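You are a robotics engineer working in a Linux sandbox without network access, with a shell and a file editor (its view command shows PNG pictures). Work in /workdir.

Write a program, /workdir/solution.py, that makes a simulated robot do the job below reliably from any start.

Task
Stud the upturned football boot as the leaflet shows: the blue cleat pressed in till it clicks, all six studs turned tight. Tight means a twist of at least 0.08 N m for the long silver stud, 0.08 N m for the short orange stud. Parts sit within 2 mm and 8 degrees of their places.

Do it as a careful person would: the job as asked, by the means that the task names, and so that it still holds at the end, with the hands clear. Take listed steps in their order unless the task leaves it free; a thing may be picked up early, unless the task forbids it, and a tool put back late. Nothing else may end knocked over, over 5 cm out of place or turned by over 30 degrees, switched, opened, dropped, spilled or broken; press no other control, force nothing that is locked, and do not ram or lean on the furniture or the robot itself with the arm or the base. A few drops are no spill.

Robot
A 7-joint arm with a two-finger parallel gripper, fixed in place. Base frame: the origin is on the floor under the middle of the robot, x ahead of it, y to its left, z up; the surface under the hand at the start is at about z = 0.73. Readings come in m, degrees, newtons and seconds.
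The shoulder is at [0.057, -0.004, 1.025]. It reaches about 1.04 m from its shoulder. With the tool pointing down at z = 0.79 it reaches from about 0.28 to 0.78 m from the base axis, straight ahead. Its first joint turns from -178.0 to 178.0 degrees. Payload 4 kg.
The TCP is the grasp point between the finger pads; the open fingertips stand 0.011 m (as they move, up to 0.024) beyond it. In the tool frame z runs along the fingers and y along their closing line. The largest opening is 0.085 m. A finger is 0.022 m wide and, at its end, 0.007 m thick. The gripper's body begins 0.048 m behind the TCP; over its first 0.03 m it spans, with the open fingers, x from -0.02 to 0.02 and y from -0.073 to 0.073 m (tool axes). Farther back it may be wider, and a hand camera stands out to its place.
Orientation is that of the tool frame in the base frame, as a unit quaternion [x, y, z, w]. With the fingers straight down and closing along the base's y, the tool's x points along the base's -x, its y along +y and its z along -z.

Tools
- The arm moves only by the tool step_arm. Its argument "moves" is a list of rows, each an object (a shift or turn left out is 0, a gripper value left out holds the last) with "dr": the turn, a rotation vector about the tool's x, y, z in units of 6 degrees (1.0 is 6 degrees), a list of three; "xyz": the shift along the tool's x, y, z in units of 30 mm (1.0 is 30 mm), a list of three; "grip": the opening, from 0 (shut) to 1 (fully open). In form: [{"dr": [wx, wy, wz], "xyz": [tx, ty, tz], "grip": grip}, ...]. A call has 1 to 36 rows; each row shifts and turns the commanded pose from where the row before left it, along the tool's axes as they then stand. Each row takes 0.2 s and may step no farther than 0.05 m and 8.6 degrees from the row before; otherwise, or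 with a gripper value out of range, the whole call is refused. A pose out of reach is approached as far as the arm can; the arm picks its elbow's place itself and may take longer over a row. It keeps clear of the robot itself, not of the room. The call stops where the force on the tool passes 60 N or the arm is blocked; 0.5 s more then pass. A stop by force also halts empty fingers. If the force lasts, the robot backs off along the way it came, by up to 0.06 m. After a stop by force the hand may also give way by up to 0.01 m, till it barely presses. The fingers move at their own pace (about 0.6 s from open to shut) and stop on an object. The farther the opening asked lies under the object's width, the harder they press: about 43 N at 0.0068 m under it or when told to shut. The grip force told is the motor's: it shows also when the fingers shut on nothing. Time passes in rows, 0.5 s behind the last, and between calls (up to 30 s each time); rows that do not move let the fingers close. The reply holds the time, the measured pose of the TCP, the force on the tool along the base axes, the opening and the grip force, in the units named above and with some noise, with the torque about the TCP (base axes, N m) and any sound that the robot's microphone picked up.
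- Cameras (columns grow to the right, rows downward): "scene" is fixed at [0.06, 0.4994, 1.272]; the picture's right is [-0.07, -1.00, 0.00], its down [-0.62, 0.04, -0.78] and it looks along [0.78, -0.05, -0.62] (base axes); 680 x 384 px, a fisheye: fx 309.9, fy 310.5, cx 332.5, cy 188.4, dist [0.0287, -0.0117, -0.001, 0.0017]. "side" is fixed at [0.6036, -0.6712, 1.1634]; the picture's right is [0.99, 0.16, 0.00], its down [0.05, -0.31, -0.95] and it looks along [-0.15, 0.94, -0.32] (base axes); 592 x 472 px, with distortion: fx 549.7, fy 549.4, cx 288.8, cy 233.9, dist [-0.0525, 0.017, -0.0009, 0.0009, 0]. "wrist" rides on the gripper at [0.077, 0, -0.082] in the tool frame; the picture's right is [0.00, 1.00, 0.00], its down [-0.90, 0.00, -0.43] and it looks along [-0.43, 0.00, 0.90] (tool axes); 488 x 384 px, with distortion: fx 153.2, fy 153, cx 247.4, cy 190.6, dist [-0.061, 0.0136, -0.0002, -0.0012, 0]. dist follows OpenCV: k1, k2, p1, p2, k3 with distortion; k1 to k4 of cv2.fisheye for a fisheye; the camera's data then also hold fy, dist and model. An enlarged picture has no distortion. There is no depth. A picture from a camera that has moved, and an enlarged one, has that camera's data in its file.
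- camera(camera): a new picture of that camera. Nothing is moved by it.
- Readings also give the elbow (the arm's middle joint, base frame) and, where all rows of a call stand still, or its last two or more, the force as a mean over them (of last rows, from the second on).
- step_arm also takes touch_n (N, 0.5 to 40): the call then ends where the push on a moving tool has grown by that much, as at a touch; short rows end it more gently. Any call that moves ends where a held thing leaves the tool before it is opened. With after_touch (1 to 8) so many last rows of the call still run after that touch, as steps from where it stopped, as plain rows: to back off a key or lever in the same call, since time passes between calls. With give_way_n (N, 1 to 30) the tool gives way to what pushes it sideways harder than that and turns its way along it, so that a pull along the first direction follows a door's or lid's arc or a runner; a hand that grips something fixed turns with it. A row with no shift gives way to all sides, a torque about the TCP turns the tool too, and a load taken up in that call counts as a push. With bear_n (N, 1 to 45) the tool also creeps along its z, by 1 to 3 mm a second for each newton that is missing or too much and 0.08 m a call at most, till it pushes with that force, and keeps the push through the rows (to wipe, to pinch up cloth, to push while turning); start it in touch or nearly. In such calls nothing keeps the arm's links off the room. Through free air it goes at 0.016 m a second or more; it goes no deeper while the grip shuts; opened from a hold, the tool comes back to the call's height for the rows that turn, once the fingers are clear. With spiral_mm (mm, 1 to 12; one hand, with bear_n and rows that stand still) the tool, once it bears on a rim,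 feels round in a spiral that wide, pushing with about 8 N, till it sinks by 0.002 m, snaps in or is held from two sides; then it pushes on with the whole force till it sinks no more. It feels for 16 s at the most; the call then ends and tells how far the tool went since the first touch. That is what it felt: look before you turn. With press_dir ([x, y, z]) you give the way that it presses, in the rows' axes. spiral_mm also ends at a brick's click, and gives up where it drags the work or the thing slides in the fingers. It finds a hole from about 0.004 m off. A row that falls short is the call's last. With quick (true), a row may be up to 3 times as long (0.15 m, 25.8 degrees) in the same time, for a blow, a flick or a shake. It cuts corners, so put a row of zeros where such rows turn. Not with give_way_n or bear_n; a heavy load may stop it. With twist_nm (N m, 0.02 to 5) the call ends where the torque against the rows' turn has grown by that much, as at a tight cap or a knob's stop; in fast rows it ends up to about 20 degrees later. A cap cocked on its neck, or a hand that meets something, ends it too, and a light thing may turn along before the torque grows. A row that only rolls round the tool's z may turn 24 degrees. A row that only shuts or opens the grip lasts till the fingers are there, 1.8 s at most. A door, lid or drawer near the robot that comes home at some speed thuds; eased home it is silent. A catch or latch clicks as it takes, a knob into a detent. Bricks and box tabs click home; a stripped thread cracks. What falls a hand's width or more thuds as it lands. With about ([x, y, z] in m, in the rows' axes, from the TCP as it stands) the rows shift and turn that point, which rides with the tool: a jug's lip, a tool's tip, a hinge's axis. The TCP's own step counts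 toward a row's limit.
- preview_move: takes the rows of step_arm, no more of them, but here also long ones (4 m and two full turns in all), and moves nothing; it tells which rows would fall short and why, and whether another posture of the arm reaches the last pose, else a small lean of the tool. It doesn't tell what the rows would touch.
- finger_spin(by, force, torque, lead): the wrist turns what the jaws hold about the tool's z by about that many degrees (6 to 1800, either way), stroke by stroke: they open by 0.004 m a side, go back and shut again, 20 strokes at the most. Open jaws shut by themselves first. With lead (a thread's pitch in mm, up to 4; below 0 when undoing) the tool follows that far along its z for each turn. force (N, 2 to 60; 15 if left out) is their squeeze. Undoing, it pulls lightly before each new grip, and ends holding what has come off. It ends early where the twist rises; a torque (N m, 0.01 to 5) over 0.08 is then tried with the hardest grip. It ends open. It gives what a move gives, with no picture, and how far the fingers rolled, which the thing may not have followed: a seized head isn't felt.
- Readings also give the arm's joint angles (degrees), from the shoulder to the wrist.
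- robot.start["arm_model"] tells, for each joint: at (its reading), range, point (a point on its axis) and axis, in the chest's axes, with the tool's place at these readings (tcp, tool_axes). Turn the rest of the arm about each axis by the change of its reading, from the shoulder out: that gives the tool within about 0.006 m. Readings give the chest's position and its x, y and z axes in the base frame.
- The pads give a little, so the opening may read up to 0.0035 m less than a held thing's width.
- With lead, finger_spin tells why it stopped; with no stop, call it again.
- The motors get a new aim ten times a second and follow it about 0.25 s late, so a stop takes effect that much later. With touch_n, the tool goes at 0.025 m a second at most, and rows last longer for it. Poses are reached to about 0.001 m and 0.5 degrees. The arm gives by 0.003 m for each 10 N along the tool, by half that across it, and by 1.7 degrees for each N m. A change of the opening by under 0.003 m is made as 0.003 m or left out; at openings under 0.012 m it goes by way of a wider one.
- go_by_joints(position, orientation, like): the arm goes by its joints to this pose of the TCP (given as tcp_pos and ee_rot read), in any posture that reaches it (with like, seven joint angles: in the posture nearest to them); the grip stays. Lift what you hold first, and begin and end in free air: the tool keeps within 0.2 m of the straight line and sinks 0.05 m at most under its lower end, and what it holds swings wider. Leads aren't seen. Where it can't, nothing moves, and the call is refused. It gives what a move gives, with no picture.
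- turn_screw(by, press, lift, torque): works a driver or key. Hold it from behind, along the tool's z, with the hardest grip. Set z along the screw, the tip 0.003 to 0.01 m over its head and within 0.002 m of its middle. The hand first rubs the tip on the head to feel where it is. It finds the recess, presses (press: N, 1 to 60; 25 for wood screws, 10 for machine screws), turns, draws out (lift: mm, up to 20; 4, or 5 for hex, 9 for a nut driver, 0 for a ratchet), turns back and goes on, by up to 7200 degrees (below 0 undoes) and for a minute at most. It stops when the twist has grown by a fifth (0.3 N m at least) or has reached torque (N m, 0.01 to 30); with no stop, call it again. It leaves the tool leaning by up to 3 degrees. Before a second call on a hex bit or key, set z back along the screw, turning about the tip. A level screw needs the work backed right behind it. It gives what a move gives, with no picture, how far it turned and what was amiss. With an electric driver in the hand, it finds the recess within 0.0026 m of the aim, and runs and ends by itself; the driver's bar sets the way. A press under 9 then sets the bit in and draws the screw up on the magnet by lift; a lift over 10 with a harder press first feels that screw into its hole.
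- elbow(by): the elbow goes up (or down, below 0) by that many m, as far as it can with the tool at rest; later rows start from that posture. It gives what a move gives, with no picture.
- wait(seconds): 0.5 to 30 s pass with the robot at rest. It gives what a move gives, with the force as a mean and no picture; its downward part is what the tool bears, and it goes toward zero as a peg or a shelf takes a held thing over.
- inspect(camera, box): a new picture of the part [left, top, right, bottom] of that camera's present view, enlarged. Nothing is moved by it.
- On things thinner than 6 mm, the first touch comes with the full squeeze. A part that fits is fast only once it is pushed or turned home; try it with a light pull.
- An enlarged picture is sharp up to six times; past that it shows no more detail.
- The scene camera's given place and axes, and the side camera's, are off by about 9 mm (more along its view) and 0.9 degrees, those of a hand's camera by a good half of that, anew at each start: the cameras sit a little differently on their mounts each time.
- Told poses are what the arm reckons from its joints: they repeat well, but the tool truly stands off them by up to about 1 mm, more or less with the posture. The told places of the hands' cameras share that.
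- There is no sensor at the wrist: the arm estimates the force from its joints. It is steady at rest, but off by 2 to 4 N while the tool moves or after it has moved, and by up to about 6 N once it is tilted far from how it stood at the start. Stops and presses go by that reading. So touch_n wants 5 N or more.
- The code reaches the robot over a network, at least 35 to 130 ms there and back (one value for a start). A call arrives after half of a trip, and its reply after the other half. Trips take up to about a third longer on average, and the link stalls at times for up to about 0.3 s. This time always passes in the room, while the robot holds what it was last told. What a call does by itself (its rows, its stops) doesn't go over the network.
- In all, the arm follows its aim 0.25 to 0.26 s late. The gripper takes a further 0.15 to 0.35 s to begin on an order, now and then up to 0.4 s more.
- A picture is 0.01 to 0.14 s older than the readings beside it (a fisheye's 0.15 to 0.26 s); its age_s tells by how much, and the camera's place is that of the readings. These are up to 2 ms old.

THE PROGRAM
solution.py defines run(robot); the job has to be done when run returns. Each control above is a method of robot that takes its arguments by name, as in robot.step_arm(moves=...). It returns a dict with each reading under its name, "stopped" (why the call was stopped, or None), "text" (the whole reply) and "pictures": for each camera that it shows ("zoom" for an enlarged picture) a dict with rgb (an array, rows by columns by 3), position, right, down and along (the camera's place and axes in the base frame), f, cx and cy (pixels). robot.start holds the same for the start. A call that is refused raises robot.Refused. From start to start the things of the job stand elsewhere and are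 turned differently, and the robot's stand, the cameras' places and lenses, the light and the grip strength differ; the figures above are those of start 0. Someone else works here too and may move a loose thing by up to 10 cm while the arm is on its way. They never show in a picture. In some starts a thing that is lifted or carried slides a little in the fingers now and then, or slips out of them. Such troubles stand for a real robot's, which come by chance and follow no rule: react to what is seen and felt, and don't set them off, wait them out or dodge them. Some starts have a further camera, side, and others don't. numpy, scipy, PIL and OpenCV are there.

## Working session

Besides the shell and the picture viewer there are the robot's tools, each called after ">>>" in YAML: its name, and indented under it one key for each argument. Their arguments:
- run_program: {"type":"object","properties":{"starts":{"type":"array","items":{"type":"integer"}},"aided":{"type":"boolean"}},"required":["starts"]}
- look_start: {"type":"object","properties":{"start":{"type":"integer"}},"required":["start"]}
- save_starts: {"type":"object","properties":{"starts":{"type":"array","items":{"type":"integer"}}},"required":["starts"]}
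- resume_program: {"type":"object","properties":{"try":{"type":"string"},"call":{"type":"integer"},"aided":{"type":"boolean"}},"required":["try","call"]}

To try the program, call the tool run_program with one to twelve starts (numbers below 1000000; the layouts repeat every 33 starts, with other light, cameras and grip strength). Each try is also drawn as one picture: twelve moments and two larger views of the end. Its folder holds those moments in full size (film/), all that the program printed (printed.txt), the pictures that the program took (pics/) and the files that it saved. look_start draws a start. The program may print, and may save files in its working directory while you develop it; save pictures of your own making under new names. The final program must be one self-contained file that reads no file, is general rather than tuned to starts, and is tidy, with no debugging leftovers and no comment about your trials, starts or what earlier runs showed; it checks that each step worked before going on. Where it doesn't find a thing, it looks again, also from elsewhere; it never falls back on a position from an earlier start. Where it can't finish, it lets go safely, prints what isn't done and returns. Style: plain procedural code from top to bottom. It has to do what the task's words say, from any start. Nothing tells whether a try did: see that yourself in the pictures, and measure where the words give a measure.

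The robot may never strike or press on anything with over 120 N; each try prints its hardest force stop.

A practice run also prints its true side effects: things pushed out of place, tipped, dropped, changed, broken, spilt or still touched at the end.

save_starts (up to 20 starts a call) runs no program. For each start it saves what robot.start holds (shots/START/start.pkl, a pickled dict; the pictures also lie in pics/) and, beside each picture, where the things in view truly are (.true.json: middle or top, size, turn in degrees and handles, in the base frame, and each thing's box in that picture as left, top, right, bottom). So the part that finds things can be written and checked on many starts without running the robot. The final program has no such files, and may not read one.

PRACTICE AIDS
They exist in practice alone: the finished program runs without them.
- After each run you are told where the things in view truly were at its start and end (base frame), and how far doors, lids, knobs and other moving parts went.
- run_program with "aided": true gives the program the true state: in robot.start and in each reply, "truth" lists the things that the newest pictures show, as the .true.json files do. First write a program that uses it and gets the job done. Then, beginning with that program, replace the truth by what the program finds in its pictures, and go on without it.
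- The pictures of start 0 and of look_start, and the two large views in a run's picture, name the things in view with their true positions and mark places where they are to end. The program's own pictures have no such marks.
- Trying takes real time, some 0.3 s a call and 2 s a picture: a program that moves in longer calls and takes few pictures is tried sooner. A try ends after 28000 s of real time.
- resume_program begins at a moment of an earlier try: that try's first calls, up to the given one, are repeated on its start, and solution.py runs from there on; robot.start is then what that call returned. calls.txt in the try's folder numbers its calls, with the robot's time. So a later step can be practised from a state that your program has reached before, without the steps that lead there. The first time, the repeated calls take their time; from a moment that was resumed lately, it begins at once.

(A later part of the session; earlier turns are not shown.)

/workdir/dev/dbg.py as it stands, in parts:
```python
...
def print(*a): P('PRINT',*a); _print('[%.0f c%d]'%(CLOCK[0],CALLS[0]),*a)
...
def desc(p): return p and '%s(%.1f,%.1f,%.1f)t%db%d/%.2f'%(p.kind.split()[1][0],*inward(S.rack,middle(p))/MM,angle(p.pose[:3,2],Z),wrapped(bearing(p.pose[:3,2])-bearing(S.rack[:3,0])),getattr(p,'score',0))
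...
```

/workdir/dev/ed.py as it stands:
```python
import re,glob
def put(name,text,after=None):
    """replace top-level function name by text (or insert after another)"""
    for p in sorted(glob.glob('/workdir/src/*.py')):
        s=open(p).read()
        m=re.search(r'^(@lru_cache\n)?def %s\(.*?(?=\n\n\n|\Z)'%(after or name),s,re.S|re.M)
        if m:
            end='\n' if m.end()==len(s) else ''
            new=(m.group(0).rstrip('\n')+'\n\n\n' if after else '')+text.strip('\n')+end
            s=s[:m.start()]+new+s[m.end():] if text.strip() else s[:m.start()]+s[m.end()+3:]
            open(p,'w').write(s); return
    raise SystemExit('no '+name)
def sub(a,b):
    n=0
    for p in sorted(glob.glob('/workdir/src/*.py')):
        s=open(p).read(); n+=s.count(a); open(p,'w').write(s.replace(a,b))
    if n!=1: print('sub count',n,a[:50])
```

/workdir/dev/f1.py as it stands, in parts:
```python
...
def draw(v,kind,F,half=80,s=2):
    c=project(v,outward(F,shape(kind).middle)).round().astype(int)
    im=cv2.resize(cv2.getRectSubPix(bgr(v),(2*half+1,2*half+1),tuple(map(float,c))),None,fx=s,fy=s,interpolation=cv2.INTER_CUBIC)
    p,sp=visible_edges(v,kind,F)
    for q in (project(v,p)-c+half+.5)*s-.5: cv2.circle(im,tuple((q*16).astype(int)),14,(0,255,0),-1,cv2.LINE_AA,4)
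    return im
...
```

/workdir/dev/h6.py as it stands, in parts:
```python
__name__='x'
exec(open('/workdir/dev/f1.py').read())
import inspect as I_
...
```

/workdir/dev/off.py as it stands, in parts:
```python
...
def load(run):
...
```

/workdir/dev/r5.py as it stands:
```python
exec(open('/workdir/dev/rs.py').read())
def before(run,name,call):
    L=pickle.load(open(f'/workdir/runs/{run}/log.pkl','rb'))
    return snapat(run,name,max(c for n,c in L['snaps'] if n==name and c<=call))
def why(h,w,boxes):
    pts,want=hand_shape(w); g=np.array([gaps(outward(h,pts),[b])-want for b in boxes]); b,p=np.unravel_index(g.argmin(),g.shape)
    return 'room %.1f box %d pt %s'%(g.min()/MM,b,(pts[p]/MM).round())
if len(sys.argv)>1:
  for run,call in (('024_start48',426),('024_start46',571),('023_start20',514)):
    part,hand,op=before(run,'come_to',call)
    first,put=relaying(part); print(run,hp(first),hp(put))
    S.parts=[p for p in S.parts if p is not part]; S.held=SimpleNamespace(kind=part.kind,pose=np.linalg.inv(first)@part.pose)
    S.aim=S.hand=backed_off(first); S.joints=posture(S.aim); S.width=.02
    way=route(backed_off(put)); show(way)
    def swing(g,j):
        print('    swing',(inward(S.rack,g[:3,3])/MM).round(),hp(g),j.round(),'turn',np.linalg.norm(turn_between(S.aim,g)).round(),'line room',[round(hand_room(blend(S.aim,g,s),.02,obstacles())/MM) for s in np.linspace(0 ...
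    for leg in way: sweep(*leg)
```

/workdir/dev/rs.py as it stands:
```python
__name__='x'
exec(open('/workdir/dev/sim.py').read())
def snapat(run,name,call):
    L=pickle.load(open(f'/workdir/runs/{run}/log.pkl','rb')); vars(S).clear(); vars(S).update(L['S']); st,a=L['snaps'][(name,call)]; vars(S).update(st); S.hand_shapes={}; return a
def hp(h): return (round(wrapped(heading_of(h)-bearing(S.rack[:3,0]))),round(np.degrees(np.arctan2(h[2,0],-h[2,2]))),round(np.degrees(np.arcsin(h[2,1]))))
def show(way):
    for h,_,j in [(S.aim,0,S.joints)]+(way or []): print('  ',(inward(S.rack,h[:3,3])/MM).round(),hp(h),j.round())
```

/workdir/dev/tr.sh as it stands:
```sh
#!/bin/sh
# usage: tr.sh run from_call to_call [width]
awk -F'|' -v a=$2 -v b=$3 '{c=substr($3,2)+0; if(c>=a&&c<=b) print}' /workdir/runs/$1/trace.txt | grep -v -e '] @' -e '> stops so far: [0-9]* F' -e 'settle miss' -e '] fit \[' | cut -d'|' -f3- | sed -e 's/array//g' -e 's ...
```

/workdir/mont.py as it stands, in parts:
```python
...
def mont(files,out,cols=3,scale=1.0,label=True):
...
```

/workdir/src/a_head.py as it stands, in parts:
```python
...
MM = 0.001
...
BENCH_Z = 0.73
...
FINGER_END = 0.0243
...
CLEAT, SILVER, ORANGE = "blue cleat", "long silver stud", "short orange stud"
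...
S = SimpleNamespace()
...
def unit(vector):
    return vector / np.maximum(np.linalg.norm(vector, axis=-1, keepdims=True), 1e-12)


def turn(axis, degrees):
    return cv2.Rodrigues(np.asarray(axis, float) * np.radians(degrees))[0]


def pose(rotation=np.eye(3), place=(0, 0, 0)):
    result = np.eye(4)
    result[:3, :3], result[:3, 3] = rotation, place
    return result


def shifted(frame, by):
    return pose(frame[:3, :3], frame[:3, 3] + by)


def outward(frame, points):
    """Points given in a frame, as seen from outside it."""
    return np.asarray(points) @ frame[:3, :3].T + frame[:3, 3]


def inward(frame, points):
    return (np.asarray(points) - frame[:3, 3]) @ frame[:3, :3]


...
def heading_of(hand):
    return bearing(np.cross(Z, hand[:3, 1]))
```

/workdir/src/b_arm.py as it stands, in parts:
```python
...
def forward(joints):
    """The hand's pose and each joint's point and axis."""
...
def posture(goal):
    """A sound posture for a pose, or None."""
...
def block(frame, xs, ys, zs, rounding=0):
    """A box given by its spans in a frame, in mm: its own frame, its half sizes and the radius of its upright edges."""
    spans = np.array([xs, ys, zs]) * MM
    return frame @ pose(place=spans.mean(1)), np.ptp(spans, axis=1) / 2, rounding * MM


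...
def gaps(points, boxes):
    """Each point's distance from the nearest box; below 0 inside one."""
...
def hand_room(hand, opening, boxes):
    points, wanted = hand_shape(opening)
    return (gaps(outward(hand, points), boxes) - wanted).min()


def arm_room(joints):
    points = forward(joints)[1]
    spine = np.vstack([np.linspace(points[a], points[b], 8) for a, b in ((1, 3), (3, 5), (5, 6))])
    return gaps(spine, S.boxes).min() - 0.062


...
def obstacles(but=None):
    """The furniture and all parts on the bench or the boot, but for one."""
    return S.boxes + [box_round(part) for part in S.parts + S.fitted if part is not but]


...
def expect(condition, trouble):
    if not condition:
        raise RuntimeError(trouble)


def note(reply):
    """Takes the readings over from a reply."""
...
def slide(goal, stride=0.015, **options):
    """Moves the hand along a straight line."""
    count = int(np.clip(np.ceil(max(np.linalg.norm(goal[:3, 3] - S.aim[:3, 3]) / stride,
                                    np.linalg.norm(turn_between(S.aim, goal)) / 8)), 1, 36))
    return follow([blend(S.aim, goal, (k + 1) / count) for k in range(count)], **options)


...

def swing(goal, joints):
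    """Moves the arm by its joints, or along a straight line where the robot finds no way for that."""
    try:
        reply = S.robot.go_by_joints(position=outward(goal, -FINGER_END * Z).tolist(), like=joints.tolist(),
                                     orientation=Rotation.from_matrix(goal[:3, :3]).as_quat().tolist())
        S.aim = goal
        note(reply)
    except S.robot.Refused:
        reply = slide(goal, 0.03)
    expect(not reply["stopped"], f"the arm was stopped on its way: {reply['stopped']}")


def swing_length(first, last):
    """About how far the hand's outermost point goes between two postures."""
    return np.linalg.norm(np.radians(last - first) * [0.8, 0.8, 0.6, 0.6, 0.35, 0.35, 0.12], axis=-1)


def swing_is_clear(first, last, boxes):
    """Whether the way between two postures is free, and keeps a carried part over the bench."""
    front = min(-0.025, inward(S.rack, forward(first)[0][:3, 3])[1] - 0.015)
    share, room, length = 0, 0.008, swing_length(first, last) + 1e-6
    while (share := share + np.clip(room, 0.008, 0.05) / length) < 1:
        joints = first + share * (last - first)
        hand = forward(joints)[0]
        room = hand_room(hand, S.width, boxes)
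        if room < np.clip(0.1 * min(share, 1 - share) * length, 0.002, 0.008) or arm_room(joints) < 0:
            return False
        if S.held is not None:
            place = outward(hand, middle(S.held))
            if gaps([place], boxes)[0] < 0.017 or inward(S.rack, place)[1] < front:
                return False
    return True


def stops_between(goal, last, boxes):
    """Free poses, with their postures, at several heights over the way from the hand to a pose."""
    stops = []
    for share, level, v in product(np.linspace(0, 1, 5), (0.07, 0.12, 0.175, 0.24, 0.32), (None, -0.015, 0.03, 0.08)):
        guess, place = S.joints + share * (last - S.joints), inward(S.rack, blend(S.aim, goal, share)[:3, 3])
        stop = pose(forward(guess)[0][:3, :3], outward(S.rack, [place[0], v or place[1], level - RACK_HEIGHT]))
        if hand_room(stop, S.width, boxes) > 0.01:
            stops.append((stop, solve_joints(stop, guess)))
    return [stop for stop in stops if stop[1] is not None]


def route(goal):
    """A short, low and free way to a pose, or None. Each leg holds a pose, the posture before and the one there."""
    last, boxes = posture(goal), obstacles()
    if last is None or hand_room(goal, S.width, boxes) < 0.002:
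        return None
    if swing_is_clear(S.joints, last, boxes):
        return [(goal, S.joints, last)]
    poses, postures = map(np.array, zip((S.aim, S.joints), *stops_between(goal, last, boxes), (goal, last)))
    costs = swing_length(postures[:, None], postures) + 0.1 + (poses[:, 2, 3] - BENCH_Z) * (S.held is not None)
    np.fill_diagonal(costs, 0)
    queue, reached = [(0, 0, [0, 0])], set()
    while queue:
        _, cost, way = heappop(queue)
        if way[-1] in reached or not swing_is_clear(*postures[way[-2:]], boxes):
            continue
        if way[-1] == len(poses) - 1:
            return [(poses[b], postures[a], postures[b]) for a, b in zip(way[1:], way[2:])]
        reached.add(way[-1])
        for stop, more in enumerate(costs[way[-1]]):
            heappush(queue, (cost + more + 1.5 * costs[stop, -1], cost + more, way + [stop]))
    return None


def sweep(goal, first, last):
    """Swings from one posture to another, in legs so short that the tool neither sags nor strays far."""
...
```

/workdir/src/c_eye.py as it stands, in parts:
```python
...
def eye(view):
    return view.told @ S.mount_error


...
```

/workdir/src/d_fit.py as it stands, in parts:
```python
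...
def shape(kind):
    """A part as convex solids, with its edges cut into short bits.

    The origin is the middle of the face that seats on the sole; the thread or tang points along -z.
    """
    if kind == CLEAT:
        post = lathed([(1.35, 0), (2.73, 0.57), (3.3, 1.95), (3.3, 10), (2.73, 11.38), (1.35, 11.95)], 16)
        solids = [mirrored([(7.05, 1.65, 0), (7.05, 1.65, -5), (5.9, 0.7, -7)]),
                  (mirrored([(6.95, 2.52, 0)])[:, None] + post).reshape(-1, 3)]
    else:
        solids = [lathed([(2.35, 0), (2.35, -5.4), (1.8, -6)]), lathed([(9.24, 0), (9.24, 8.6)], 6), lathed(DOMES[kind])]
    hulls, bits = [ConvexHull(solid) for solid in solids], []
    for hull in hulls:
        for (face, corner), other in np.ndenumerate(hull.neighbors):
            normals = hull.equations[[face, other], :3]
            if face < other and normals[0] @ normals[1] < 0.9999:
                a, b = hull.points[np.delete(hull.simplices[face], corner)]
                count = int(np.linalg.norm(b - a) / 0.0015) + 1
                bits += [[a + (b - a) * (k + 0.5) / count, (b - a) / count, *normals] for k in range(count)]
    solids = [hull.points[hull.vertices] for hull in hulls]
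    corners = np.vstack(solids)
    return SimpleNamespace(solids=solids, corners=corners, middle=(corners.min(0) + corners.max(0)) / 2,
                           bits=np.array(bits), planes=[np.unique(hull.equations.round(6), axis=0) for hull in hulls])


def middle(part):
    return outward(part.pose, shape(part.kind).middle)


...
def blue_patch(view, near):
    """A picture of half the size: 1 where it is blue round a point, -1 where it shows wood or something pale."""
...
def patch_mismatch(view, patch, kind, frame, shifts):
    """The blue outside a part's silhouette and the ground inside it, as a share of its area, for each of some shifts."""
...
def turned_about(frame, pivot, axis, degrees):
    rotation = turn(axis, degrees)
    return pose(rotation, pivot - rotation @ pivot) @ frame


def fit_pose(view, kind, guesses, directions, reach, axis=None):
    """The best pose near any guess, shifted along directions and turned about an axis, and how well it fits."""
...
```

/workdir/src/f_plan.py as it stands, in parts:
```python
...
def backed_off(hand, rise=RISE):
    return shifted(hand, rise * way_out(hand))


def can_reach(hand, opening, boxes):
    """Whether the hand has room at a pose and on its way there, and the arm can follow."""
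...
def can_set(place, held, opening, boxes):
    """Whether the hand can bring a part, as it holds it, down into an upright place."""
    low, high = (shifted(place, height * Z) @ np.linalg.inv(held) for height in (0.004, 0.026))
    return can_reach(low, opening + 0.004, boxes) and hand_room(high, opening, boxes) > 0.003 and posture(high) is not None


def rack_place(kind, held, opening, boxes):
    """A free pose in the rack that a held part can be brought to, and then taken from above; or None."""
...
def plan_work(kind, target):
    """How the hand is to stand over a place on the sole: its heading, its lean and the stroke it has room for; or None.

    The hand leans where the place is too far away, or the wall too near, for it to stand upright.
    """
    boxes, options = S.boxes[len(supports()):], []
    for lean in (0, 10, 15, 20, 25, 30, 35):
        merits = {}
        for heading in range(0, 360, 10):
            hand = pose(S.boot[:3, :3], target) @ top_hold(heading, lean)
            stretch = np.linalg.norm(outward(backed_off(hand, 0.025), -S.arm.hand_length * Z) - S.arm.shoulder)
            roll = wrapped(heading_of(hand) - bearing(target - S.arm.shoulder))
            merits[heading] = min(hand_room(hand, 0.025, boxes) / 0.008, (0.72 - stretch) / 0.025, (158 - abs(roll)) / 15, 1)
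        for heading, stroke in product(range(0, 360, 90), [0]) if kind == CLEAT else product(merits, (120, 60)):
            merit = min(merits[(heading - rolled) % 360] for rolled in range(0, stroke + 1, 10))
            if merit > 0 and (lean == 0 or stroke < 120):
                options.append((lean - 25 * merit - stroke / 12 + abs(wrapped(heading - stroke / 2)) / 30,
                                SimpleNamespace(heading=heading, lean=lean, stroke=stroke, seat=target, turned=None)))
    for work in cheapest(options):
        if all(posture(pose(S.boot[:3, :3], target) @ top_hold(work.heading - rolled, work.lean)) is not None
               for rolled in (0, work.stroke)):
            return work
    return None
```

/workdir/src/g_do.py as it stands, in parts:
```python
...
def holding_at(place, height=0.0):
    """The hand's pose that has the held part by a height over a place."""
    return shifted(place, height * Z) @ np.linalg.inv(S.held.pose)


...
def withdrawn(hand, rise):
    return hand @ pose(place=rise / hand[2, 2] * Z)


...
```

```bash
cd /workdir && cat > dev/h7.py <<'E'
__name__='x'
exec(open('/workdir/dev/f1.py').read())
ims=[]
for run,i in (('024_start50',44),('024_start50',62),('023_start14',41)):
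    v=load(run)[i]; guess=v.hand@v.square; waist,closing=outward(guess,.0045*Z),v.hand[:3,1]
    directions=[unit(np.cross(closing,waist-eye(v)[:3,3])),closing/8]
    for tilt in (-22,-12,-6,0,6):
        f,s=fit_pose(v,CLEAT,[turned_about(guess,waist,closing,tilt)],directions,.008); near=outward(guess,shape(CLEAT).middle)
        m=patch_mismatch(v,blue_patch(v,near),CLEAT,f,np.zeros((1,3)))[0]
        im=draw(v,CLEAT,f,95,1.9); cv2.putText(im,f'{tilt} {s:.2f} m{m:.3f}',(4,20),0,.7,(0,255,0),2); ims.append(im)
mont(ims,'v/a.png',5,1)
E
OMP_NUM_THREADS=1 python3 dev/h7.py; grep -H 'held w' runs/02[34]*/trace.txt | grep -E 'w(20|21|11|12)\.' | grep -vE 'prior[^a]*a(8|9)[0-9]' | sed -e 's/array//g' -e 's/  */ /g; s/runs.//; s/.trace.txt:.*|c/ c/' | cut -c1-200
```

```text
023_start14 c100|v41] held w20.8 prior [-4. 0. 1.29] a15 fit [-2.79 -0.33 2.17] a15 1.12 free [-3.27 -0.37 1.82] a21 1.57 TRUE (([-5.87, -0.08, 4.58]), 0, 0)
023_start14 c108|v43] held w20.8 prior [-2.79 -0. 2.17] a15 fit [-2.87 -0.34 2.11] a15 1.08 free [-3.69 -0.36 1.68] a24 1.49 TRUE (([-6.59, 0.81, 4.58]), 6, 1)
023_start18 c112|v38] held w20.8 prior [-3.12 0. 1.23] a10 fit [-3.35 -0.03 1.04] a10 1.41 free [-3.22 -0.13 1. ] a5 1.42 TRUE (([-3.15, 0.48, 1.44]), 0, 0)
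023_start20 c122|v46] held w12.1 prior [ 0.14 0. -0.24] a-0 fit [ 0.14 0. -0.24] a-0 1.27 free [-0.95 0. -0.57] a24 1.36 TRUE (([-0.1 , -0.44, 0.3 ]), 0, 0)
024_start35 c103|v47] held w20.7 prior [-3.59 -0. 0.69] a10 fit [-3.59 0.04 0.69] a10 1.54 free [-3.45 0.09 0.65] a8 1.63 TRUE (([-3.86, -0.85, 0.5 ]), 0, 0)
024_start36 c107|v41] held w12.1 prior [-0.12 0. -0.38] a0 fit [-0.28 0.19 -0.49] a0 1.28 free [-1.23 0.2 -0.83] a22 1.44 TRUE (([ 0.01, -0.1 , -0.1 ]), 0, 0)
024_start38 c217|v85] held w12.0 prior [-2.96 0. 0.69] a10 fit [-3.12 -0.19 0.57] a10 1.21 free [-3.27 -0.14 0.44] a14 1.27 TRUE (([-2.29, 0.96, 1.19]), 0, 0)
024_start41 c138|v55] held w12.0 prior [-0.2 -0. -0.19] a0 fit [-0.45 0.19 -0.36] a0 1.28 free [-1.24 0.21 -0.57] a17 1.44 TRUE (([-0.22, -0.21, -0.3 ]), 1, 0)
024_start42 c248|v127] held w12.1 prior [-0.04 0. -0.34] a0 fit [-0.36 -0.24 -0.58] a0 1.22 free [-1.26 -0.26 -0.81] a21 1.36 TRUE (([-0.1 , -0.01, -0.9 ]), 0, 0)
024_start43 c128|v51] held w12.0 prior [ 0.06 0. -0.85] a0 fit [ 0.06 -0.51 -0.85] a0 1.21 free [-0.85 -0.34 -1.09] a20 1.39 TRUE (([-0.28, 0.14, -1.3 ]), 0, 0)
024_start44 c119|v47] held w12.0 prior [-0.2 -0. -0.61] a0 fit [-0.45 0.07 -0.78] a0 1.15 free [-1.46 -0. -1.05] a22 1.27 TRUE (([-1.36, -0.25, -0.6 ]), 0, 0)
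024_start45 c107|v51] held w12.1 prior [ 0.11 -0. 0.2 ] a0 fit [0.11 0.01 0.2 ] a0 1.28 free [-0.8 -0. -0.2] a21 1.42 TRUE (([ 0.11, -0.36, 0. ]), 0, 0)
024_start46 c115|v46] held w11.9 prior [-3.51 0. 0.97] a10 fit [-3.51 -0.37 0.97] a10 1.23 free [-3.92 -0.37 0.86] a17 1.29 TRUE (([-3.66, 0.6 , 0.65]), 0, 0)
024_start48 c119|v46] held w12.0 prior [ 0.32 -0. -0.75] a-0 fit [-0.25 0.53 -1.15] a-0 1.15 free [-1.12 0.46 -1.43] a20 1.32 TRUE (([-0.67, -0.19, -0.4 ]), 0, 0)
024_start50 c100|v44] held w11.9 prior [-0.15 0. -0.57] a0 fit [ 0.58 0.03 -0.04] a0 1.10 free [-0.43 -0. -0.31] a22 1.39 TRUE (([0.73, 0.7 , 1. ]), 0, 0)
024_start50 c107|v46] held w11.9 prior [-0.43 0. -0.31] a22 fit [-0.11 -0.15 -0.08] a22 1.30 free [-0.11 -0.15 -0.08] a21 1.31 TRUE (([ 0.34, -0.11, 1.1 ]), 24, 3)
024_start50 c113|v47] held w11.9 prior [-0.11 0. -0.08] a22 fit [-0.51 -0.47 -0.37] a22 1.28 free [-0.39 -0.47 -0.36] a20 1.34 TRUE (([0.48, 0.49, 0.49]), 22, 2)
024_start50 c124|v48] held w11.9 prior [-0.51 0. -0.37] a22 fit [-0.43 -0.09 -0.31] a22 1.28 free [-0.3 -0.09 -0.17] a19 1.34 TRUE (([0.89, 0.47, 0.56]), 22, 1)
024_start50 c159|v62] held w11.9 prior [-0.41 -0. -0.57] a-0 fit [ 1.37 -0.44 0.73] a-0 1.02 free [ 0.1 -0.45 0.16] a24 1.32 TRUE (([-0.94, -0.44, 3.2 ]), 0, 0)
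024_start50 c167|v64] held w11.9 prior [0.1 0. 0.16] a24 fit [-0.07 -0.14 0.05] a24 1.27 free [-0.03 -0.16 0.01] a24 1.28 TRUE (([-0.72, 0.07, 2.45]), 21, 4)
024_start50 c173|v65] held w11.9 prior [-0.07 -0. 0.05] a24 fit [-0.15 -0.3 -0.01] a24 1.26 free [-0.07 -0.27 0.05] a23 1.27 TRUE (([-1.04, -0.62, 2.69]), 20, 4)
024_start50 c179|v66] held w11.9 prior [-0.15 -0. -0.01] a24 fit [-0.55 -0.49 -0.3 ] a24 1.23 free [-0.39 -0.46 -0.19] a22 1.29 TRUE (([-1.01, -0.28, 1.8 ]), 19, 4)
024_start50 c214|v80] held w11.9 prior [ 0.38 0. -0.37] a-0 fit [ 1.84 -0.06 0.69] a-0 1.03 free [ 0.72 -0.04 0.24] a23 1.31 TRUE (([0.24, 0. , 1.9 ]), 0, 0)
024_start50 c224|v82] held w11.9 prior [ 0.72 -0. 0.24] a23 fit [ 0.32 -0.08 -0.05] a23 1.28 free [ 0.32 -0.09 -0.05] a22 1.30 TRUE (([ 0.53, -0.18, 2.27]), 24, 1)
024_start50 c231|v83] held w11.9 prior [ 0.32 0. -0.05] a23 fit [ 0.48 -0.16 0.07] a23 1.39 free [ 0.4 -0.18 0.01] a24 1.40 TRUE (([ 0.44, -0.61, 1.97]), 22, 1)
024_start50 c238|v84] held w11.9 prior [0.48 0. 0.07] a23 fit [ 0.15 -0.14 -0.16] a23 1.35 free [ 0.19 -0.13 -0.21] a22 1.36 TRUE (([ 0.45, -0.3 , 1.96]), 23, 1)
024_start50 c323|v104] held w11.9 prior [ 0.07 -0. -0.87] a-0 fit [ 0.07 0.05 -0.87] a-0 1.22 free [-0.75 0.06 -1.2 ] a20 1.40 TRUE (([ 0.75, 0.55, -0.7 ]), 0, 0)
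```

View /workdir/v/a.png

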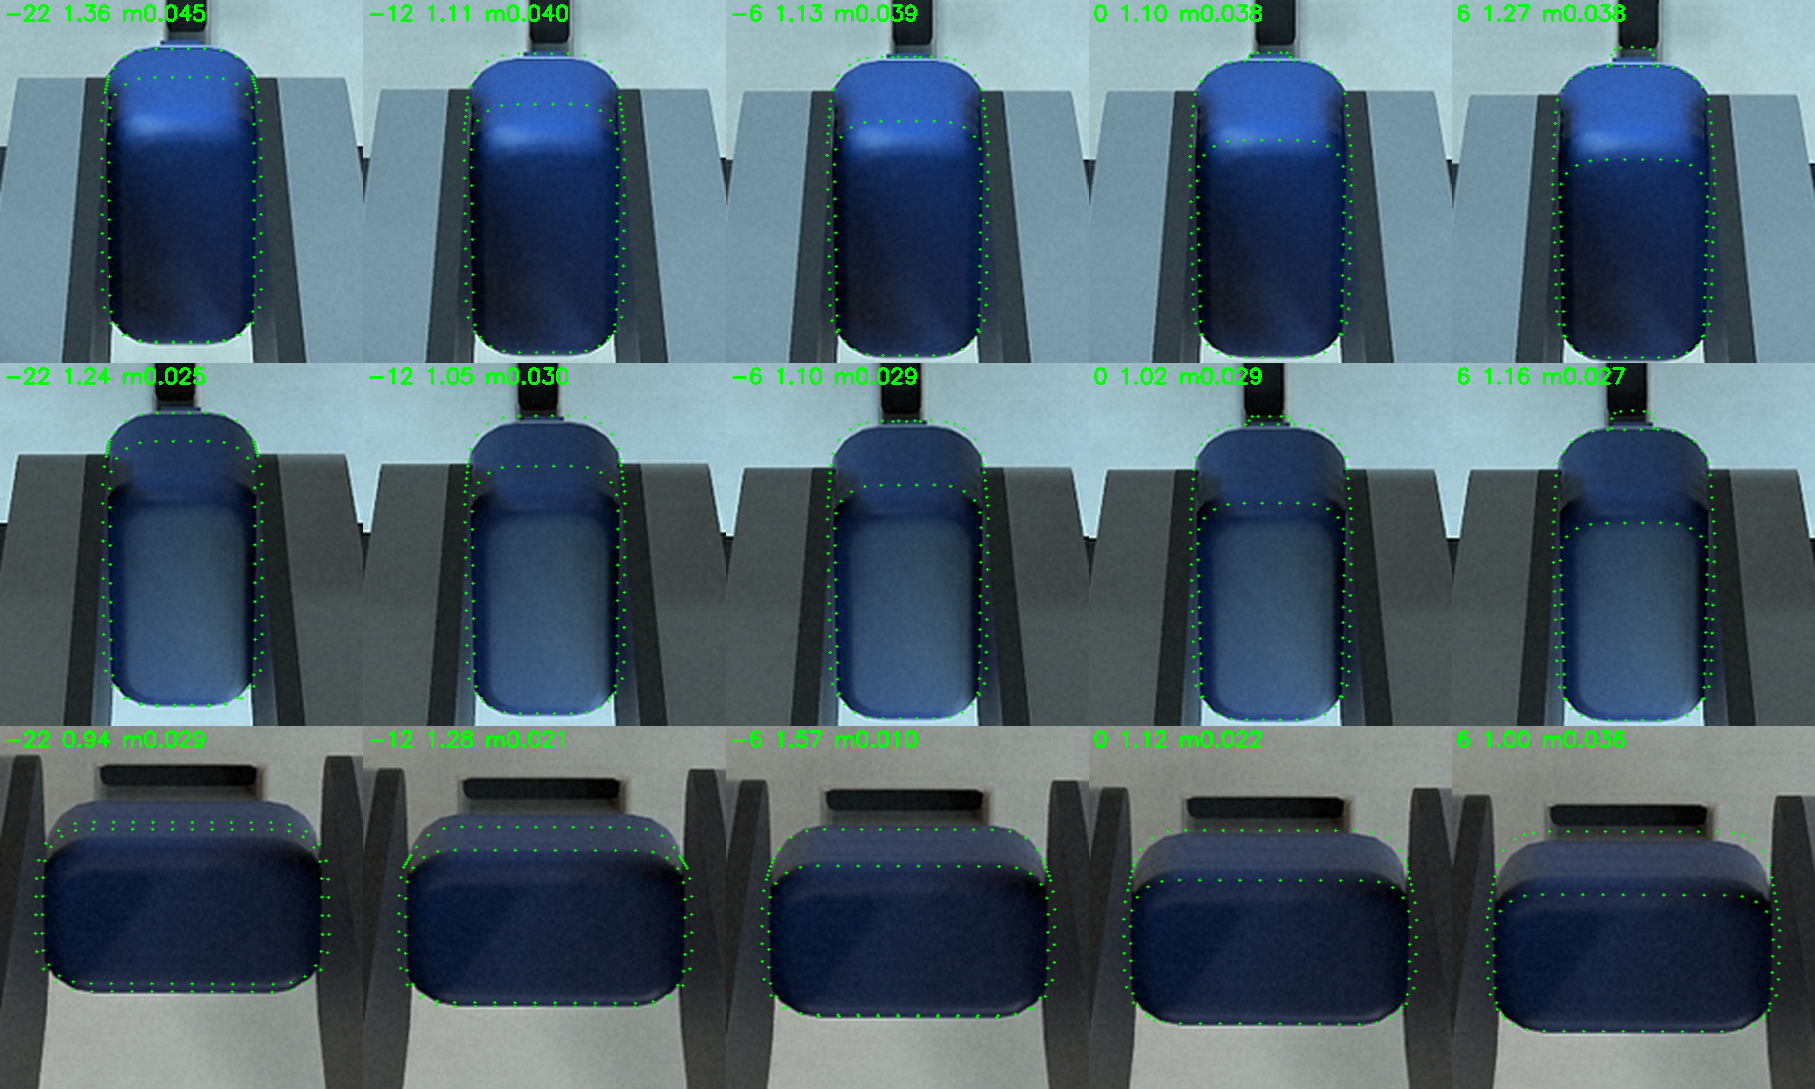

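```bash
cd /workdir && cat > dev/r6.py <<'E'
import sys; sys.argv=sys.argv[:1]
exec(open('/workdir/dev/r5.py').read())
work,=before('024_start45','set_in',528); print(work)
up=pose(S.boot[:3, :3] @ turn(Z, work.heading - heading_of(np.linalg.inv(S.held.pose))), work.seat)
goal=withdrawn(holding_at(up),.028); print(posture(goal),why(goal,S.width,obstacles()),S.joints,inward(S.rack,goal[:3,3])/MM)
last=posture(goal)
if last is not None:
    st=stops_between(goal,last,obstacles()); print(len(st),sum(swing_is_clear(S.joints,j,obstacles()) for _,j in st),sum(swing_is_clear(j,last,obstacles()) for _,j in st),arm_room(last))
part,hand,op=before('024_start42','come_to',63); S.width=op
goal=backed_off(hand); last=posture(goal); print(last,why(goal,op,obstacles()),arm_room(last),S.joints,inward(S.rack,goal[:3,3])/MM)
st=stops_between(goal,last,obstacles()); print(len(st),sum(swing_is_clear(S.joints,j,obstacles()) for _,j in st),sum(swing_is_clear(j,last,obstacles()) for _,j in st))
for h in (0,.03,.06,.1,.15,.2): print(h,why(shifted(goal,h*Z),op,obstacles()))
before('024_start38','stand_in_rack',105)
place=rack_place(S.held.kind,S.held.pose,S.width+.005,obstacles())
print(why(holding_at(place,.004),S.width,obstacles()),why(holding_at(place,.004),S.width+.009,obstacles()),len(S.boxes),[desc(p) for p in S.parts])
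E
OMP_NUM_THREADS=1 python3 dev/r6.py; sh dev/tr.sh 024_start50 505 525 220; grep -H 'NO WAY' runs/02[34]*/trace.txt | awk -F'|' '{print $1,$3,$4}' | sed 's/runs.//; s/.trace.txt:. *[0-9]*//' | tr '\n' ';'
```

```text
namespace(heading=30, lean=0, stroke=120, seat=array([0.73, 0.14, 0.86]), turned=None)
[ 11.66  62.09  -0.    26.98  -0.05  91.04 -26.63] room 1.7 box 13 pt [  80.  -46. -192.] [ 5.3 42.8  0.2 90.8 -0.2 46.5 -4.9] [ 92.92 179.25 147.05]
80 78 47 0.023440873656990657
[  1.84  77.03  -0.24  16.82  -3.55  93.2  -28.3 ] room 4.6 box 15 pt [ 103.   15. -138.] 0.017336945478189952 [-19.9  26.1  -1.6  99.6 -17.1  48.6  73.7] [215.86 170.75  21.69]
89 89 0
0 room 4.6 box 15 pt [ 103.   15. -138.]
0.03 room 6.4 box 15 pt [ 103.   15. -125.]
0.06 room 10.5 box 15 pt [103.  15. -98.]
0.1 room 12.4 box 13 pt [  80.  -46. -192.]
0.15 room 12.4 box 13 pt [  80.  -46. -192.]
0.2 room 12.4 box 13 pt [  80.  -46. -192.]
room -1.1 box 22 pt [-19. -10. -39.] room 1.4 box 22 pt [-19. -15. -40.] 17 ['o(-104,72)t90b165', 'o(-73,-39)t90b-136', 'o(-14,-44)t90b-168', 'o(-200,-32)t90b-104', 's(53,-35)t90b123', 's(135,-27)t90b19']
c505|v152] identify silver [-149. -67. -8.] None TRUE None
c506|v153] identify orange [185. 20. -8.] o(188.2,19.6,-8.0)t90b99/1.31 TRUE ('orange', ([-0.44, 0.21, 0.09]), 90)
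c507|v154] identify silver [105. 100. -8.] None TRUE None
c507|v154] survey o(188.2,19.6,-8.0)t90b99/1.31 o(81.0,65.6,-8.0)t90b-57/1.29 o(-103.8,74.2,-8.0)t90b63/1.27 o(-188.6,-19.4,-8.0)t90b76/1.24
c507|v154] move take o(188.2,19.6,-8.0)t90b99/1.31 (99, 0, 0) False False
c511|v155] identify orange [188. 20. -8.] o(187.8,20.3,-8.0)t90b98/1.41 TRUE ('orange', ([-0.24, 0.91, 0.09]), 90)
c515|v155] pick None w18.4
c517|v156] held w18.4 prior [-6.05 0. -6.3 ] a90 fit [-5.97 -0.1 -6.24] a90 1.25 free [-5.97 -0.1 -6.29] a90 1.25 TRUE (([-5.6 , 0.36, -6.21]), 90, 90)
c523|v157] held w15.9 prior [-5.97 0. -6.24] a90 fit [-7.77 -0.46 -7.68] a90 1.05 free [-7.85 -0.46 -7.74] a92 1.08 TRUE (([-6.1 , 0.3 , -9.71]), 2, 0)
c523|v157] PRINT Setback: the short orange stud has slid too far in the fingers.
024_start42 c63 v39] NO WAY (19, -8, 0);024_start42 c92 v56] NO WAY (18, -8, 0);024_start45 c528 v163] NO WAY (30, 0, 0);024_start48 c708 v238] NO WAY (60, 15, 0);024_start48 c708 v238] NO WAY (90, 15, 0);024_start48 c708 v238] NO WAY (120, 15, 0);024_start48 c812 v300] NO WAY (60, 15, 0);024_start48 c812 v300] NO WAY (90, 15, 0);024_start48 c812 v300] NO WAY (120, 15, 0);024_start48 c908 v354] NO WAY (90, 15, 0);024_start48 c908 v354] NO WAY (60, 15, 0);024_start48 c1009 v415] NO WAY (90, 15, 0);024_start48 c1102 v467] NO WAY (90, 15, 0);024_start48 c1291 v584] NO WAY (60, 15, 0);024_start48 c1304 v591] NO WAY (120, 15, 0);024_start48 c1304 v591] NO WAY (90, 15, 0);024_start48 c1407 v654] NO WAY (90, 15, 0);024_start48 c1407 v654] NO WAY (60, 15, 0);024_start48 c1407 v654] NO WAY (120, 15, 0);
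```

```bash
cd /workdir && cat > /tmp/e.py <<'E'
exec(open('/workdir/dev/ed.py').read())
put('swing','''
def swing(goal, first, last):
    """Swings from one posture to another, in legs so short that the tool neither sags nor strays far."""
    tool = np.array([outward(forward(joints)[0], -FINGER_END * Z) for joints in np.linspace(first, last, 9)])
    line, reply = np.linspace(tool[0], tool[-1], 9), None
    if tool[:, 2].min() > line[:, 2].min() - 0.025 and np.linalg.norm(tool - line, axis=1).max() < 0.1:
        try:
            reply = S.robot.go_by_joints(position=outward(goal, -FINGER_END * Z).tolist(), like=last.tolist(),
                                         orientation=Rotation.from_matrix(goal[:3, :3]).as_quat().tolist())
            S.aim = goal
            note(reply)
        except S.robot.Refused:
            reply = slide(goal) if swing_length(first, last) < 0.1 else None
    if reply is None:
        halfway = (first + last) / 2
        swing(forward(halfway)[0], first, halfway)
        swing(goal, halfway, last)
    else:
        expect(not reply["stopped"], f"the arm was stopped on its way: {reply['stopped']}")
''')
put('sweep','')
sub("        sweep(*leg)","        swing(*leg)")
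sub("        swing(goal, joints)\n","        swing(goal, S.joints, joints)\n")
put('swing_is_clear','''
def swing_is_clear(first, last, boxes):
    """Whether the way between two postures is free, and keeps a carried part over the bench."""
    ends = [forward(joints)[0] for joints in (first, last)]
    front = min(0, *(inward(S.rack, end[:3, 3])[1] for end in ends)) - 0.02
    least = np.minimum([hand_room(end, S.width, boxes) for end in ends], 0.002) - 0.001
    share, room, length = 0, 0.008, swing_length(first, last) + 1e-6
    while (share := share + np.clip(room, 0.008, 0.05) / length) < 1:
        joints = first + share * (last - first)
        hand = forward(joints)[0]
        room = hand_room(hand, S.width, boxes)
        if room < min(0.008, *(least + 0.05 * length * np.array([share, 1 - share]))) or arm_room(joints) < 0:
            return False
        if S.held is not None:
            place = outward(hand, middle(S.held))
            if gaps([place], boxes)[0] < 0.017 or inward(S.rack, place)[1] < front:
                return False
    return True
''')
sub("    if last is None or hand_room(goal, S.width, boxes) < 0.002:","    if last is None or hand_room(goal, S.width, boxes) < 0:")
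sub('''    costs = swing_length(postures[:, None], postures) + 0.1 + (poses[:, 2, 3] - BENCH_Z) * (S.held is not None)
''','''    _, v, height = inward(S.rack, poses[:, :3, 3]).T
    costs = swing_length(postures[:, None], postures) + 0.1 + (height + 6 * np.maximum(0.03 - v, 0)) * (S.held is not None)
''')
sub("(0.07, 0.12, 0.175, 0.24, 0.32), (None, -0.015, 0.03, 0.08)","(0.05, 0.08, 0.12, 0.175, 0.24, 0.32), (None, -0.015, 0.03, 0.08)")
sub('''    return can_reach(low, opening + 0.004, boxes) and hand_room(high, opening, boxes) > 0.003 and posture(high) is not None
''','''    return (hand_room(low, opening - 0.006, boxes) > 0 and can_reach(low, opening + 0.004, boxes)
            and hand_room(high, opening, boxes) > 0.003 and posture(high) is not None)
''')
sub("min(hand_room(hand, 0.025, boxes) / 0.008, (0.72","min(hand_room(hand, 0.025, boxes) / 0.007 - 0.15, (0.72")
E
python3 /tmp/e.py; cat > dev/h8.py <<'E'
__name__='x'
exec(open('/workdir/dev/f1.py').read())
IN=float(sys.argv[1])
def fingers(view):
    y = view.width / 2 / MM + IN
    return [block(view.hand, (-11.5, 11.5), ys, (-70, 0.5)) for ys in ((y, y + 15), (-y - 15, -y))]
for run in ['022_start14','023_start14','023_start18','023_start20']+['024_start%d'%k for k in (35,36,38,41,43,44,46,50,57)]:
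  n=0
  for v in load(run):
    if getattr(v,'tag','')!='held' or v.kind!=CLEAT: continue
    a=np.degrees(np.arctan2(v.square[0,2],-v.square[2,2]))
    if 18<a<30 or (a>60 and (n:=n+1)!=2): continue
    guess=v.hand@v.square; waist,closing=outward(guess,.0045*Z),v.hand[:3,1]
    directions=[unit(np.cross(closing,waist-eye(v)[:3,3])),closing/8]
    print(run[9:],v.id,'w%.0f a%.0f'%(v.width/MM,a),np.array([fit_pose(v,CLEAT,[turned_about(guess,waist,closing,tilt)],directions,.008)[1] for tilt in (-48,-36,-24,-18,-12,-6,-3,0,3,6,12,18,24,36,48)]))
E
export OMP_NUM_THREADS=1; python3 dev/h8.py -0.8 > /tmp/o1 & python3 dev/h8.py -1.5 >/tmp/o2; wait; sort -k3,4 /tmp/o1; echo; sort -k3,4 /tmp/o2 | head -12
```

```text
20 46 w12 a-0 [ 1.26  1.04  1.41  1.21  1.16  1.19  1.21  1.32  1.32  1.19  0.87  0.63  0.42  0.11 -0.5 ]
50 104 w12 a-0 [ 1.13  0.85  1.29  1.23  1.11  1.09  1.11  1.19  1.22  1.03  0.69  0.57  0.38 -0.14 -0.79]
50 62 w12 a-0 [ 1.12  0.86  1.24  1.07  0.92  0.99  0.92  0.9   0.93  1.08  0.75  0.5   0.39  0.18 -0.57]
50 80 w12 a-0 [ 1.24  0.87  1.31  0.99  0.96  1.02  0.97  0.96  1.05  1.18  0.72  0.56  0.4   0.13 -0.62]
36 41 w12 a0 [ 1.12  0.9   1.28  1.18  1.11  1.11  1.15  1.21  1.22  0.94  0.65  0.57  0.41  0.28 -0.39]
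41 55 w12 a0 [ 1.13  0.85  1.1   1.4   1.22  1.22  1.2   1.22  1.25  1.16  0.86  0.69  0.46  0.08 -0.31]
43 51 w12 a0 [ 1.19  0.95  1.33  1.24  1.12  1.12  1.15  1.14  1.18  1.11  0.79  0.64  0.48 -0.   -0.58]
44 47 w12 a0 [ 1.02  0.7   1.1   0.94  0.91  0.96  0.8   0.88  1.1   1.1   0.54  0.35  0.23 -0.12 -0.69]
50 44 w12 a0 [ 1.28  0.93  1.35  1.25  1.05  1.04  1.04  1.05  1.22  1.25  0.67  0.55  0.38 -0.11 -0.71]
38 85 w12 a10 [ 0.98  0.77  0.87  1.05  1.18  1.16  1.15  1.1   1.15  1.1   0.77  0.67  0.49  0.21 -0.35]
46 46 w12 a10 [ 0.97  0.76  0.79  0.96  1.16  1.16  1.15  1.11  1.15  1.17  0.89  0.71  0.5   0.21 -0.33]
18 38 w21 a10 [1.04 0.58 0.62 0.99 1.26 1.26 1.26 1.29 1.21 1.23 0.79 0.58 0.61 0.74 0.51]
35 47 w21 a10 [1.09 0.59 0.79 1.05 1.01 1.27 1.43 1.41 1.35 1.03 0.65 0.55 0.76 0.35 0.18]
14 41 w21 a15 [0.88 1.18 0.95 1.02 1.29 1.63 1.57 1.12 1.   0.97 1.1  0.93 0.76 0.63 0.42]
14 43 w21 a15 [0.78 1.13 1.17 1.27 1.45 1.46 1.35 1.03 0.95 0.87 0.87 0.96 0.77 0.36 0.26]
14 84 w21 a15 [1.08 0.9  0.91 1.1  1.16 1.31 1.35 1.29 1.36 1.06 1.15 0.79 0.78 0.87 0.67]
14 36 w21 a82 [0.23 0.22 0.33 0.4  0.67 0.81 0.98 1.36 1.07 1.23 0.84 0.72 0.76 0.83 0.69]
14 38 w21 a82 [0.24 0.27 0.35 0.39 0.69 0.85 1.   1.41 1.13 1.31 0.86 0.78 0.81 0.94 0.79]
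38 45 w21 a82 [0.19 0.19 0.34 0.42 0.68 0.87 1.09 1.35 1.04 1.13 0.77 0.6  0.73 0.38 0.18]
41 52 w21 a82 [0.31 0.3  0.42 0.49 0.69 0.95 1.15 1.5  1.2  1.36 0.96 0.74 0.78 0.84 0.75]
57 59 w21 a82 [0.26 0.35 0.42 0.62 0.91 0.99 1.03 1.51 1.18 1.34 0.86 0.68 0.93 0.41 0.28]
18 35 w21 a90 [ 0.34  0.36  0.31  0.45  0.68  0.89  1.12  1.33  1.04  1.02  0.96  0.54  0.37  0.37 -0.11]
20 43 w21 a90 [0.37 0.39 0.32 0.41 0.61 0.88 1.07 1.3  1.15 1.06 1.04 0.71 0.44 0.47 0.11]
35 44 w21 a90 [ 0.21  0.15  0.21  0.31  0.52  0.78  0.93  1.31  1.19  1.04  0.94  0.69  0.36  0.29 -0.07]
36 38 w21 a90 [ 0.4   0.55  0.46  0.64  0.66  0.86  1.14  1.38  1.25  1.14  0.91  0.66  0.4   0.43 -0.01]
43 48 w21 a90 [0.4  0.57 0.49 0.57 0.69 0.85 1.11 1.4  1.22 1.11 0.87 0.92 0.62 0.59 0.27]
44 44 w21 a90 [0.72 0.4  0.46 0.51 0.75 0.82 1.1  1.38 1.25 1.06 0.86 0.94 0.66 0.48 0.04]
46 43 w21 a90 [ 0.29  0.36  0.27  0.44  0.6   0.78  1.01  1.33  1.22  1.01  0.99  0.76  0.38  0.3  -0.1 ]
50 41 w21 a90 [ 0.42  0.01  0.04  0.09  0.19  0.52  0.77  1.1   0.95  0.76  0.58  0.56  0.15 -0.02 -0.42]

20 46 w12 a-0 [ 0.96  0.62  1.08  0.77  0.69  0.72  0.76  0.92  0.92  0.79  0.52  0.38  0.29 -0.19 -0.72]
50 104 w12 a-0 [ 0.95  0.55  1.03  0.95  0.82  0.81  0.85  0.95  0.97  0.75  0.51  0.37  0.3  -0.15 -0.79]
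50 62 w12 a-0 [ 1.02  0.64  1.06  0.86  0.67  0.72  0.66  0.7   0.79  0.98  0.56  0.47  0.34  0.17 -0.57]
50 80 w12 a-0 [ 1.11  0.64  1.11  0.74  0.67  0.73  0.72  0.73  0.86  0.98  0.55  0.45  0.34  0.07 -0.61]
36 41 w12 a0 [ 1.    0.63  1.14  1.03  0.86  0.89  0.95  1.    1.02  0.83  0.58  0.45  0.33  0.15 -0.51]
41 55 w12 a0 [ 0.98  0.58  0.87  1.16  0.95  0.92  0.93  0.96  1.01  0.89  0.6   0.49  0.35  0.05 -0.3 ]
43 51 w12 a0 [ 0.9   0.61  1.08  0.96  0.82  0.85  0.9   0.91  0.96  0.86  0.55  0.43  0.31 -0.06 -0.56]
44 47 w12 a0 [ 0.9   0.53  0.97  0.72  0.6   0.64  0.66  0.75  0.83  0.83  0.45  0.35  0.22 -0.12 -0.66]
50 44 w12 a0 [ 1.06  0.57  1.08  0.92  0.67  0.72  0.75  0.78  0.94  0.95  0.54  0.44  0.26 -0.14 -0.72]
38 85 w12 a10 [ 0.86  0.55  0.61  0.83  0.96  0.92  0.94  0.88  0.95  0.86  0.51  0.41  0.3   0.08 -0.39]
46 46 w12 a10 [ 0.81  0.5   0.52  0.68  0.89  0.87  0.86  0.81  0.85  0.9   0.57  0.46  0.29  0.1  -0.37]
18 38 w21 a10 [1.03 0.54 0.5  0.92 1.24 1.17 1.17 1.28 1.23 1.26 0.79 0.58 0.61 0.74 0.53]
```

```bash
cd /workdir && sed -i 's/mirrored(\[(6.95, 2.52, 0)\])/mirrored([(6.82, 2.52, 0)])/' src/d_fit.py; export OMP_NUM_THREADS=1; python3 dev/h8.py 0.7 > /tmp/o1 & python3 dev/h8.py -0.8 >/tmp/o2; wait; sort -k3,4 /tmp/o1 | head -20; echo; sort -k3,4 /tmp/o2 | head -11
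```

```text
20 46 w12 a-0 [ 1.1   0.98  1.34  1.26  1.21  1.27  1.26  1.29  1.22  1.08  0.88  0.66  0.52  0.08 -0.51]
50 104 w12 a-0 [ 1.03  0.89  1.13  1.29  1.25  1.26  1.24  1.24  1.18  1.02  0.85  0.71  0.54  0.03 -0.65]
50 62 w12 a-0 [ 1.23  0.91  1.26  1.25  1.08  1.15  1.06  1.08  1.15  1.19  0.86  0.59  0.48  0.21 -0.54]
50 80 w12 a-0 [ 1.15  0.86  1.18  1.2   1.11  1.16  1.13  1.15  1.16  1.16  0.82  0.62  0.49  0.15 -0.51]
36 41 w12 a0 [ 1.18  0.99  1.25  1.36  1.31  1.32  1.31  1.31  1.23  1.13  0.92  0.8   0.65  0.08 -0.49]
41 55 w12 a0 [ 1.16  0.95  1.14  1.33  1.33  1.32  1.29  1.3   1.27  1.17  0.98  0.83  0.68  0.28 -0.25]
43 51 w12 a0 [ 1.15  1.02  1.23  1.29  1.24  1.27  1.26  1.27  1.2   1.11  0.91  0.76  0.64  0.16 -0.32]
44 47 w12 a0 [ 1.09  0.9   1.17  1.19  1.16  1.16  1.2   1.23  1.21  1.15  0.83  0.66  0.44  0.08 -0.48]
50 44 w12 a0 [ 1.16  0.91  1.17  1.35  1.2   1.19  1.2   1.24  1.27  1.19  0.85  0.68  0.53  0.   -0.55]
38 85 w12 a10 [ 1.08  0.95  0.98  1.12  1.2   1.19  1.2   1.15  1.16  1.18  0.98  0.88  0.73  0.4  -0.15]
46 46 w12 a10 [ 1.04  0.88  0.93  1.08  1.18  1.25  1.27  1.2   1.23  1.24  0.99  0.88  0.67  0.34 -0.23]
18 38 w21 a10 [1.13 0.64 0.73 1.08 1.34 1.32 1.37 1.48 1.45 1.44 1.05 0.86 0.87 0.96 0.72]
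35 47 w21 a10 [1.26 0.74 0.86 1.2  1.23 1.37 1.59 1.67 1.66 1.37 1.02 0.93 1.08 0.65 0.48]
14 41 w21 a15 [1.04 1.28 1.   1.13 1.4  1.68 1.61 1.19 1.09 1.06 1.17 1.02 0.85 0.73 0.51]
14 43 w21 a15 [0.97 1.2  1.24 1.32 1.49 1.51 1.4  1.11 1.03 0.96 0.96 1.05 0.87 0.5  0.46]
14 84 w21 a15 [1.32 1.06 1.05 1.22 1.33 1.45 1.47 1.43 1.53 1.34 1.38 1.07 1.06 1.1  0.94]
14 36 w21 a82 [0.35 0.48 0.57 0.65 0.95 1.09 1.24 1.56 1.3  1.4  1.06 0.96 0.94 0.89 0.76]
14 38 w21 a82 [0.33 0.5  0.59 0.68 0.99 1.15 1.25 1.61 1.37 1.5  1.1  0.99 0.97 1.   0.84]
38 45 w21 a82 [0.33 0.4  0.57 0.67 0.96 1.16 1.36 1.59 1.3  1.36 1.05 0.88 0.94 0.51 0.38]
41 52 w21 a82 [0.52 0.54 0.66 0.73 0.94 1.19 1.36 1.65 1.38 1.49 1.14 0.98 0.91 0.9  0.79]

20 46 w12 a-0 [ 1.09  0.98  1.4   1.33  1.27  1.32  1.31  1.34  1.24  1.08  0.84  0.59  0.4  -0.17 -0.5 ]
50 104 w12 a-0 [ 0.91  0.81  1.08  1.3   1.25  1.24  1.2   1.2   1.1   0.93  0.71  0.55  0.35 -0.13 -0.8 ]
50 62 w12 a-0 [ 1.16  0.74  1.2   1.19  0.94  1.03  0.95  0.97  1.05  1.11  0.7   0.48  0.37  0.16 -0.57]
50 80 w12 a-0 [ 1.14  0.78  1.16  1.16  1.04  1.1   1.07  1.12  1.12  1.11  0.67  0.55  0.38  0.12 -0.62]
36 41 w12 a0 [ 0.95  0.85  1.03  1.26  1.26  1.23  1.24  1.24  1.11  0.84  0.67  0.54  0.4   0.29 -0.4 ]
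41 55 w12 a0 [ 1.    0.81  1.04  1.25  1.25  1.26  1.21  1.22  1.17  1.06  0.82  0.66  0.49  0.06 -0.32]
43 51 w12 a0 [ 1.06  0.91  1.22  1.27  1.21  1.22  1.21  1.21  1.12  1.04  0.75  0.6   0.48  0.   -0.57]
44 47 w12 a0 [ 1.02  0.64  1.    1.04  1.03  0.91  1.07  0.94  1.11  1.01  0.5   0.33  0.23 -0.1  -0.68]
50 44 w12 a0 [ 1.15  0.84  1.15  1.38  1.18  1.16  1.17  1.22  1.24  1.03  0.67  0.53  0.38 -0.12 -0.72]
38 85 w12 a10 [ 0.82  0.71  0.85  0.99  1.11  1.05  1.07  1.02  1.06  1.04  0.75  0.66  0.48  0.19 -0.36]
46 46 w12 a10 [ 0.88  0.71  0.75  0.93  1.05  1.11  1.14  1.06  1.11  1.12  0.81  0.68  0.47  0.18 -0.34]
```

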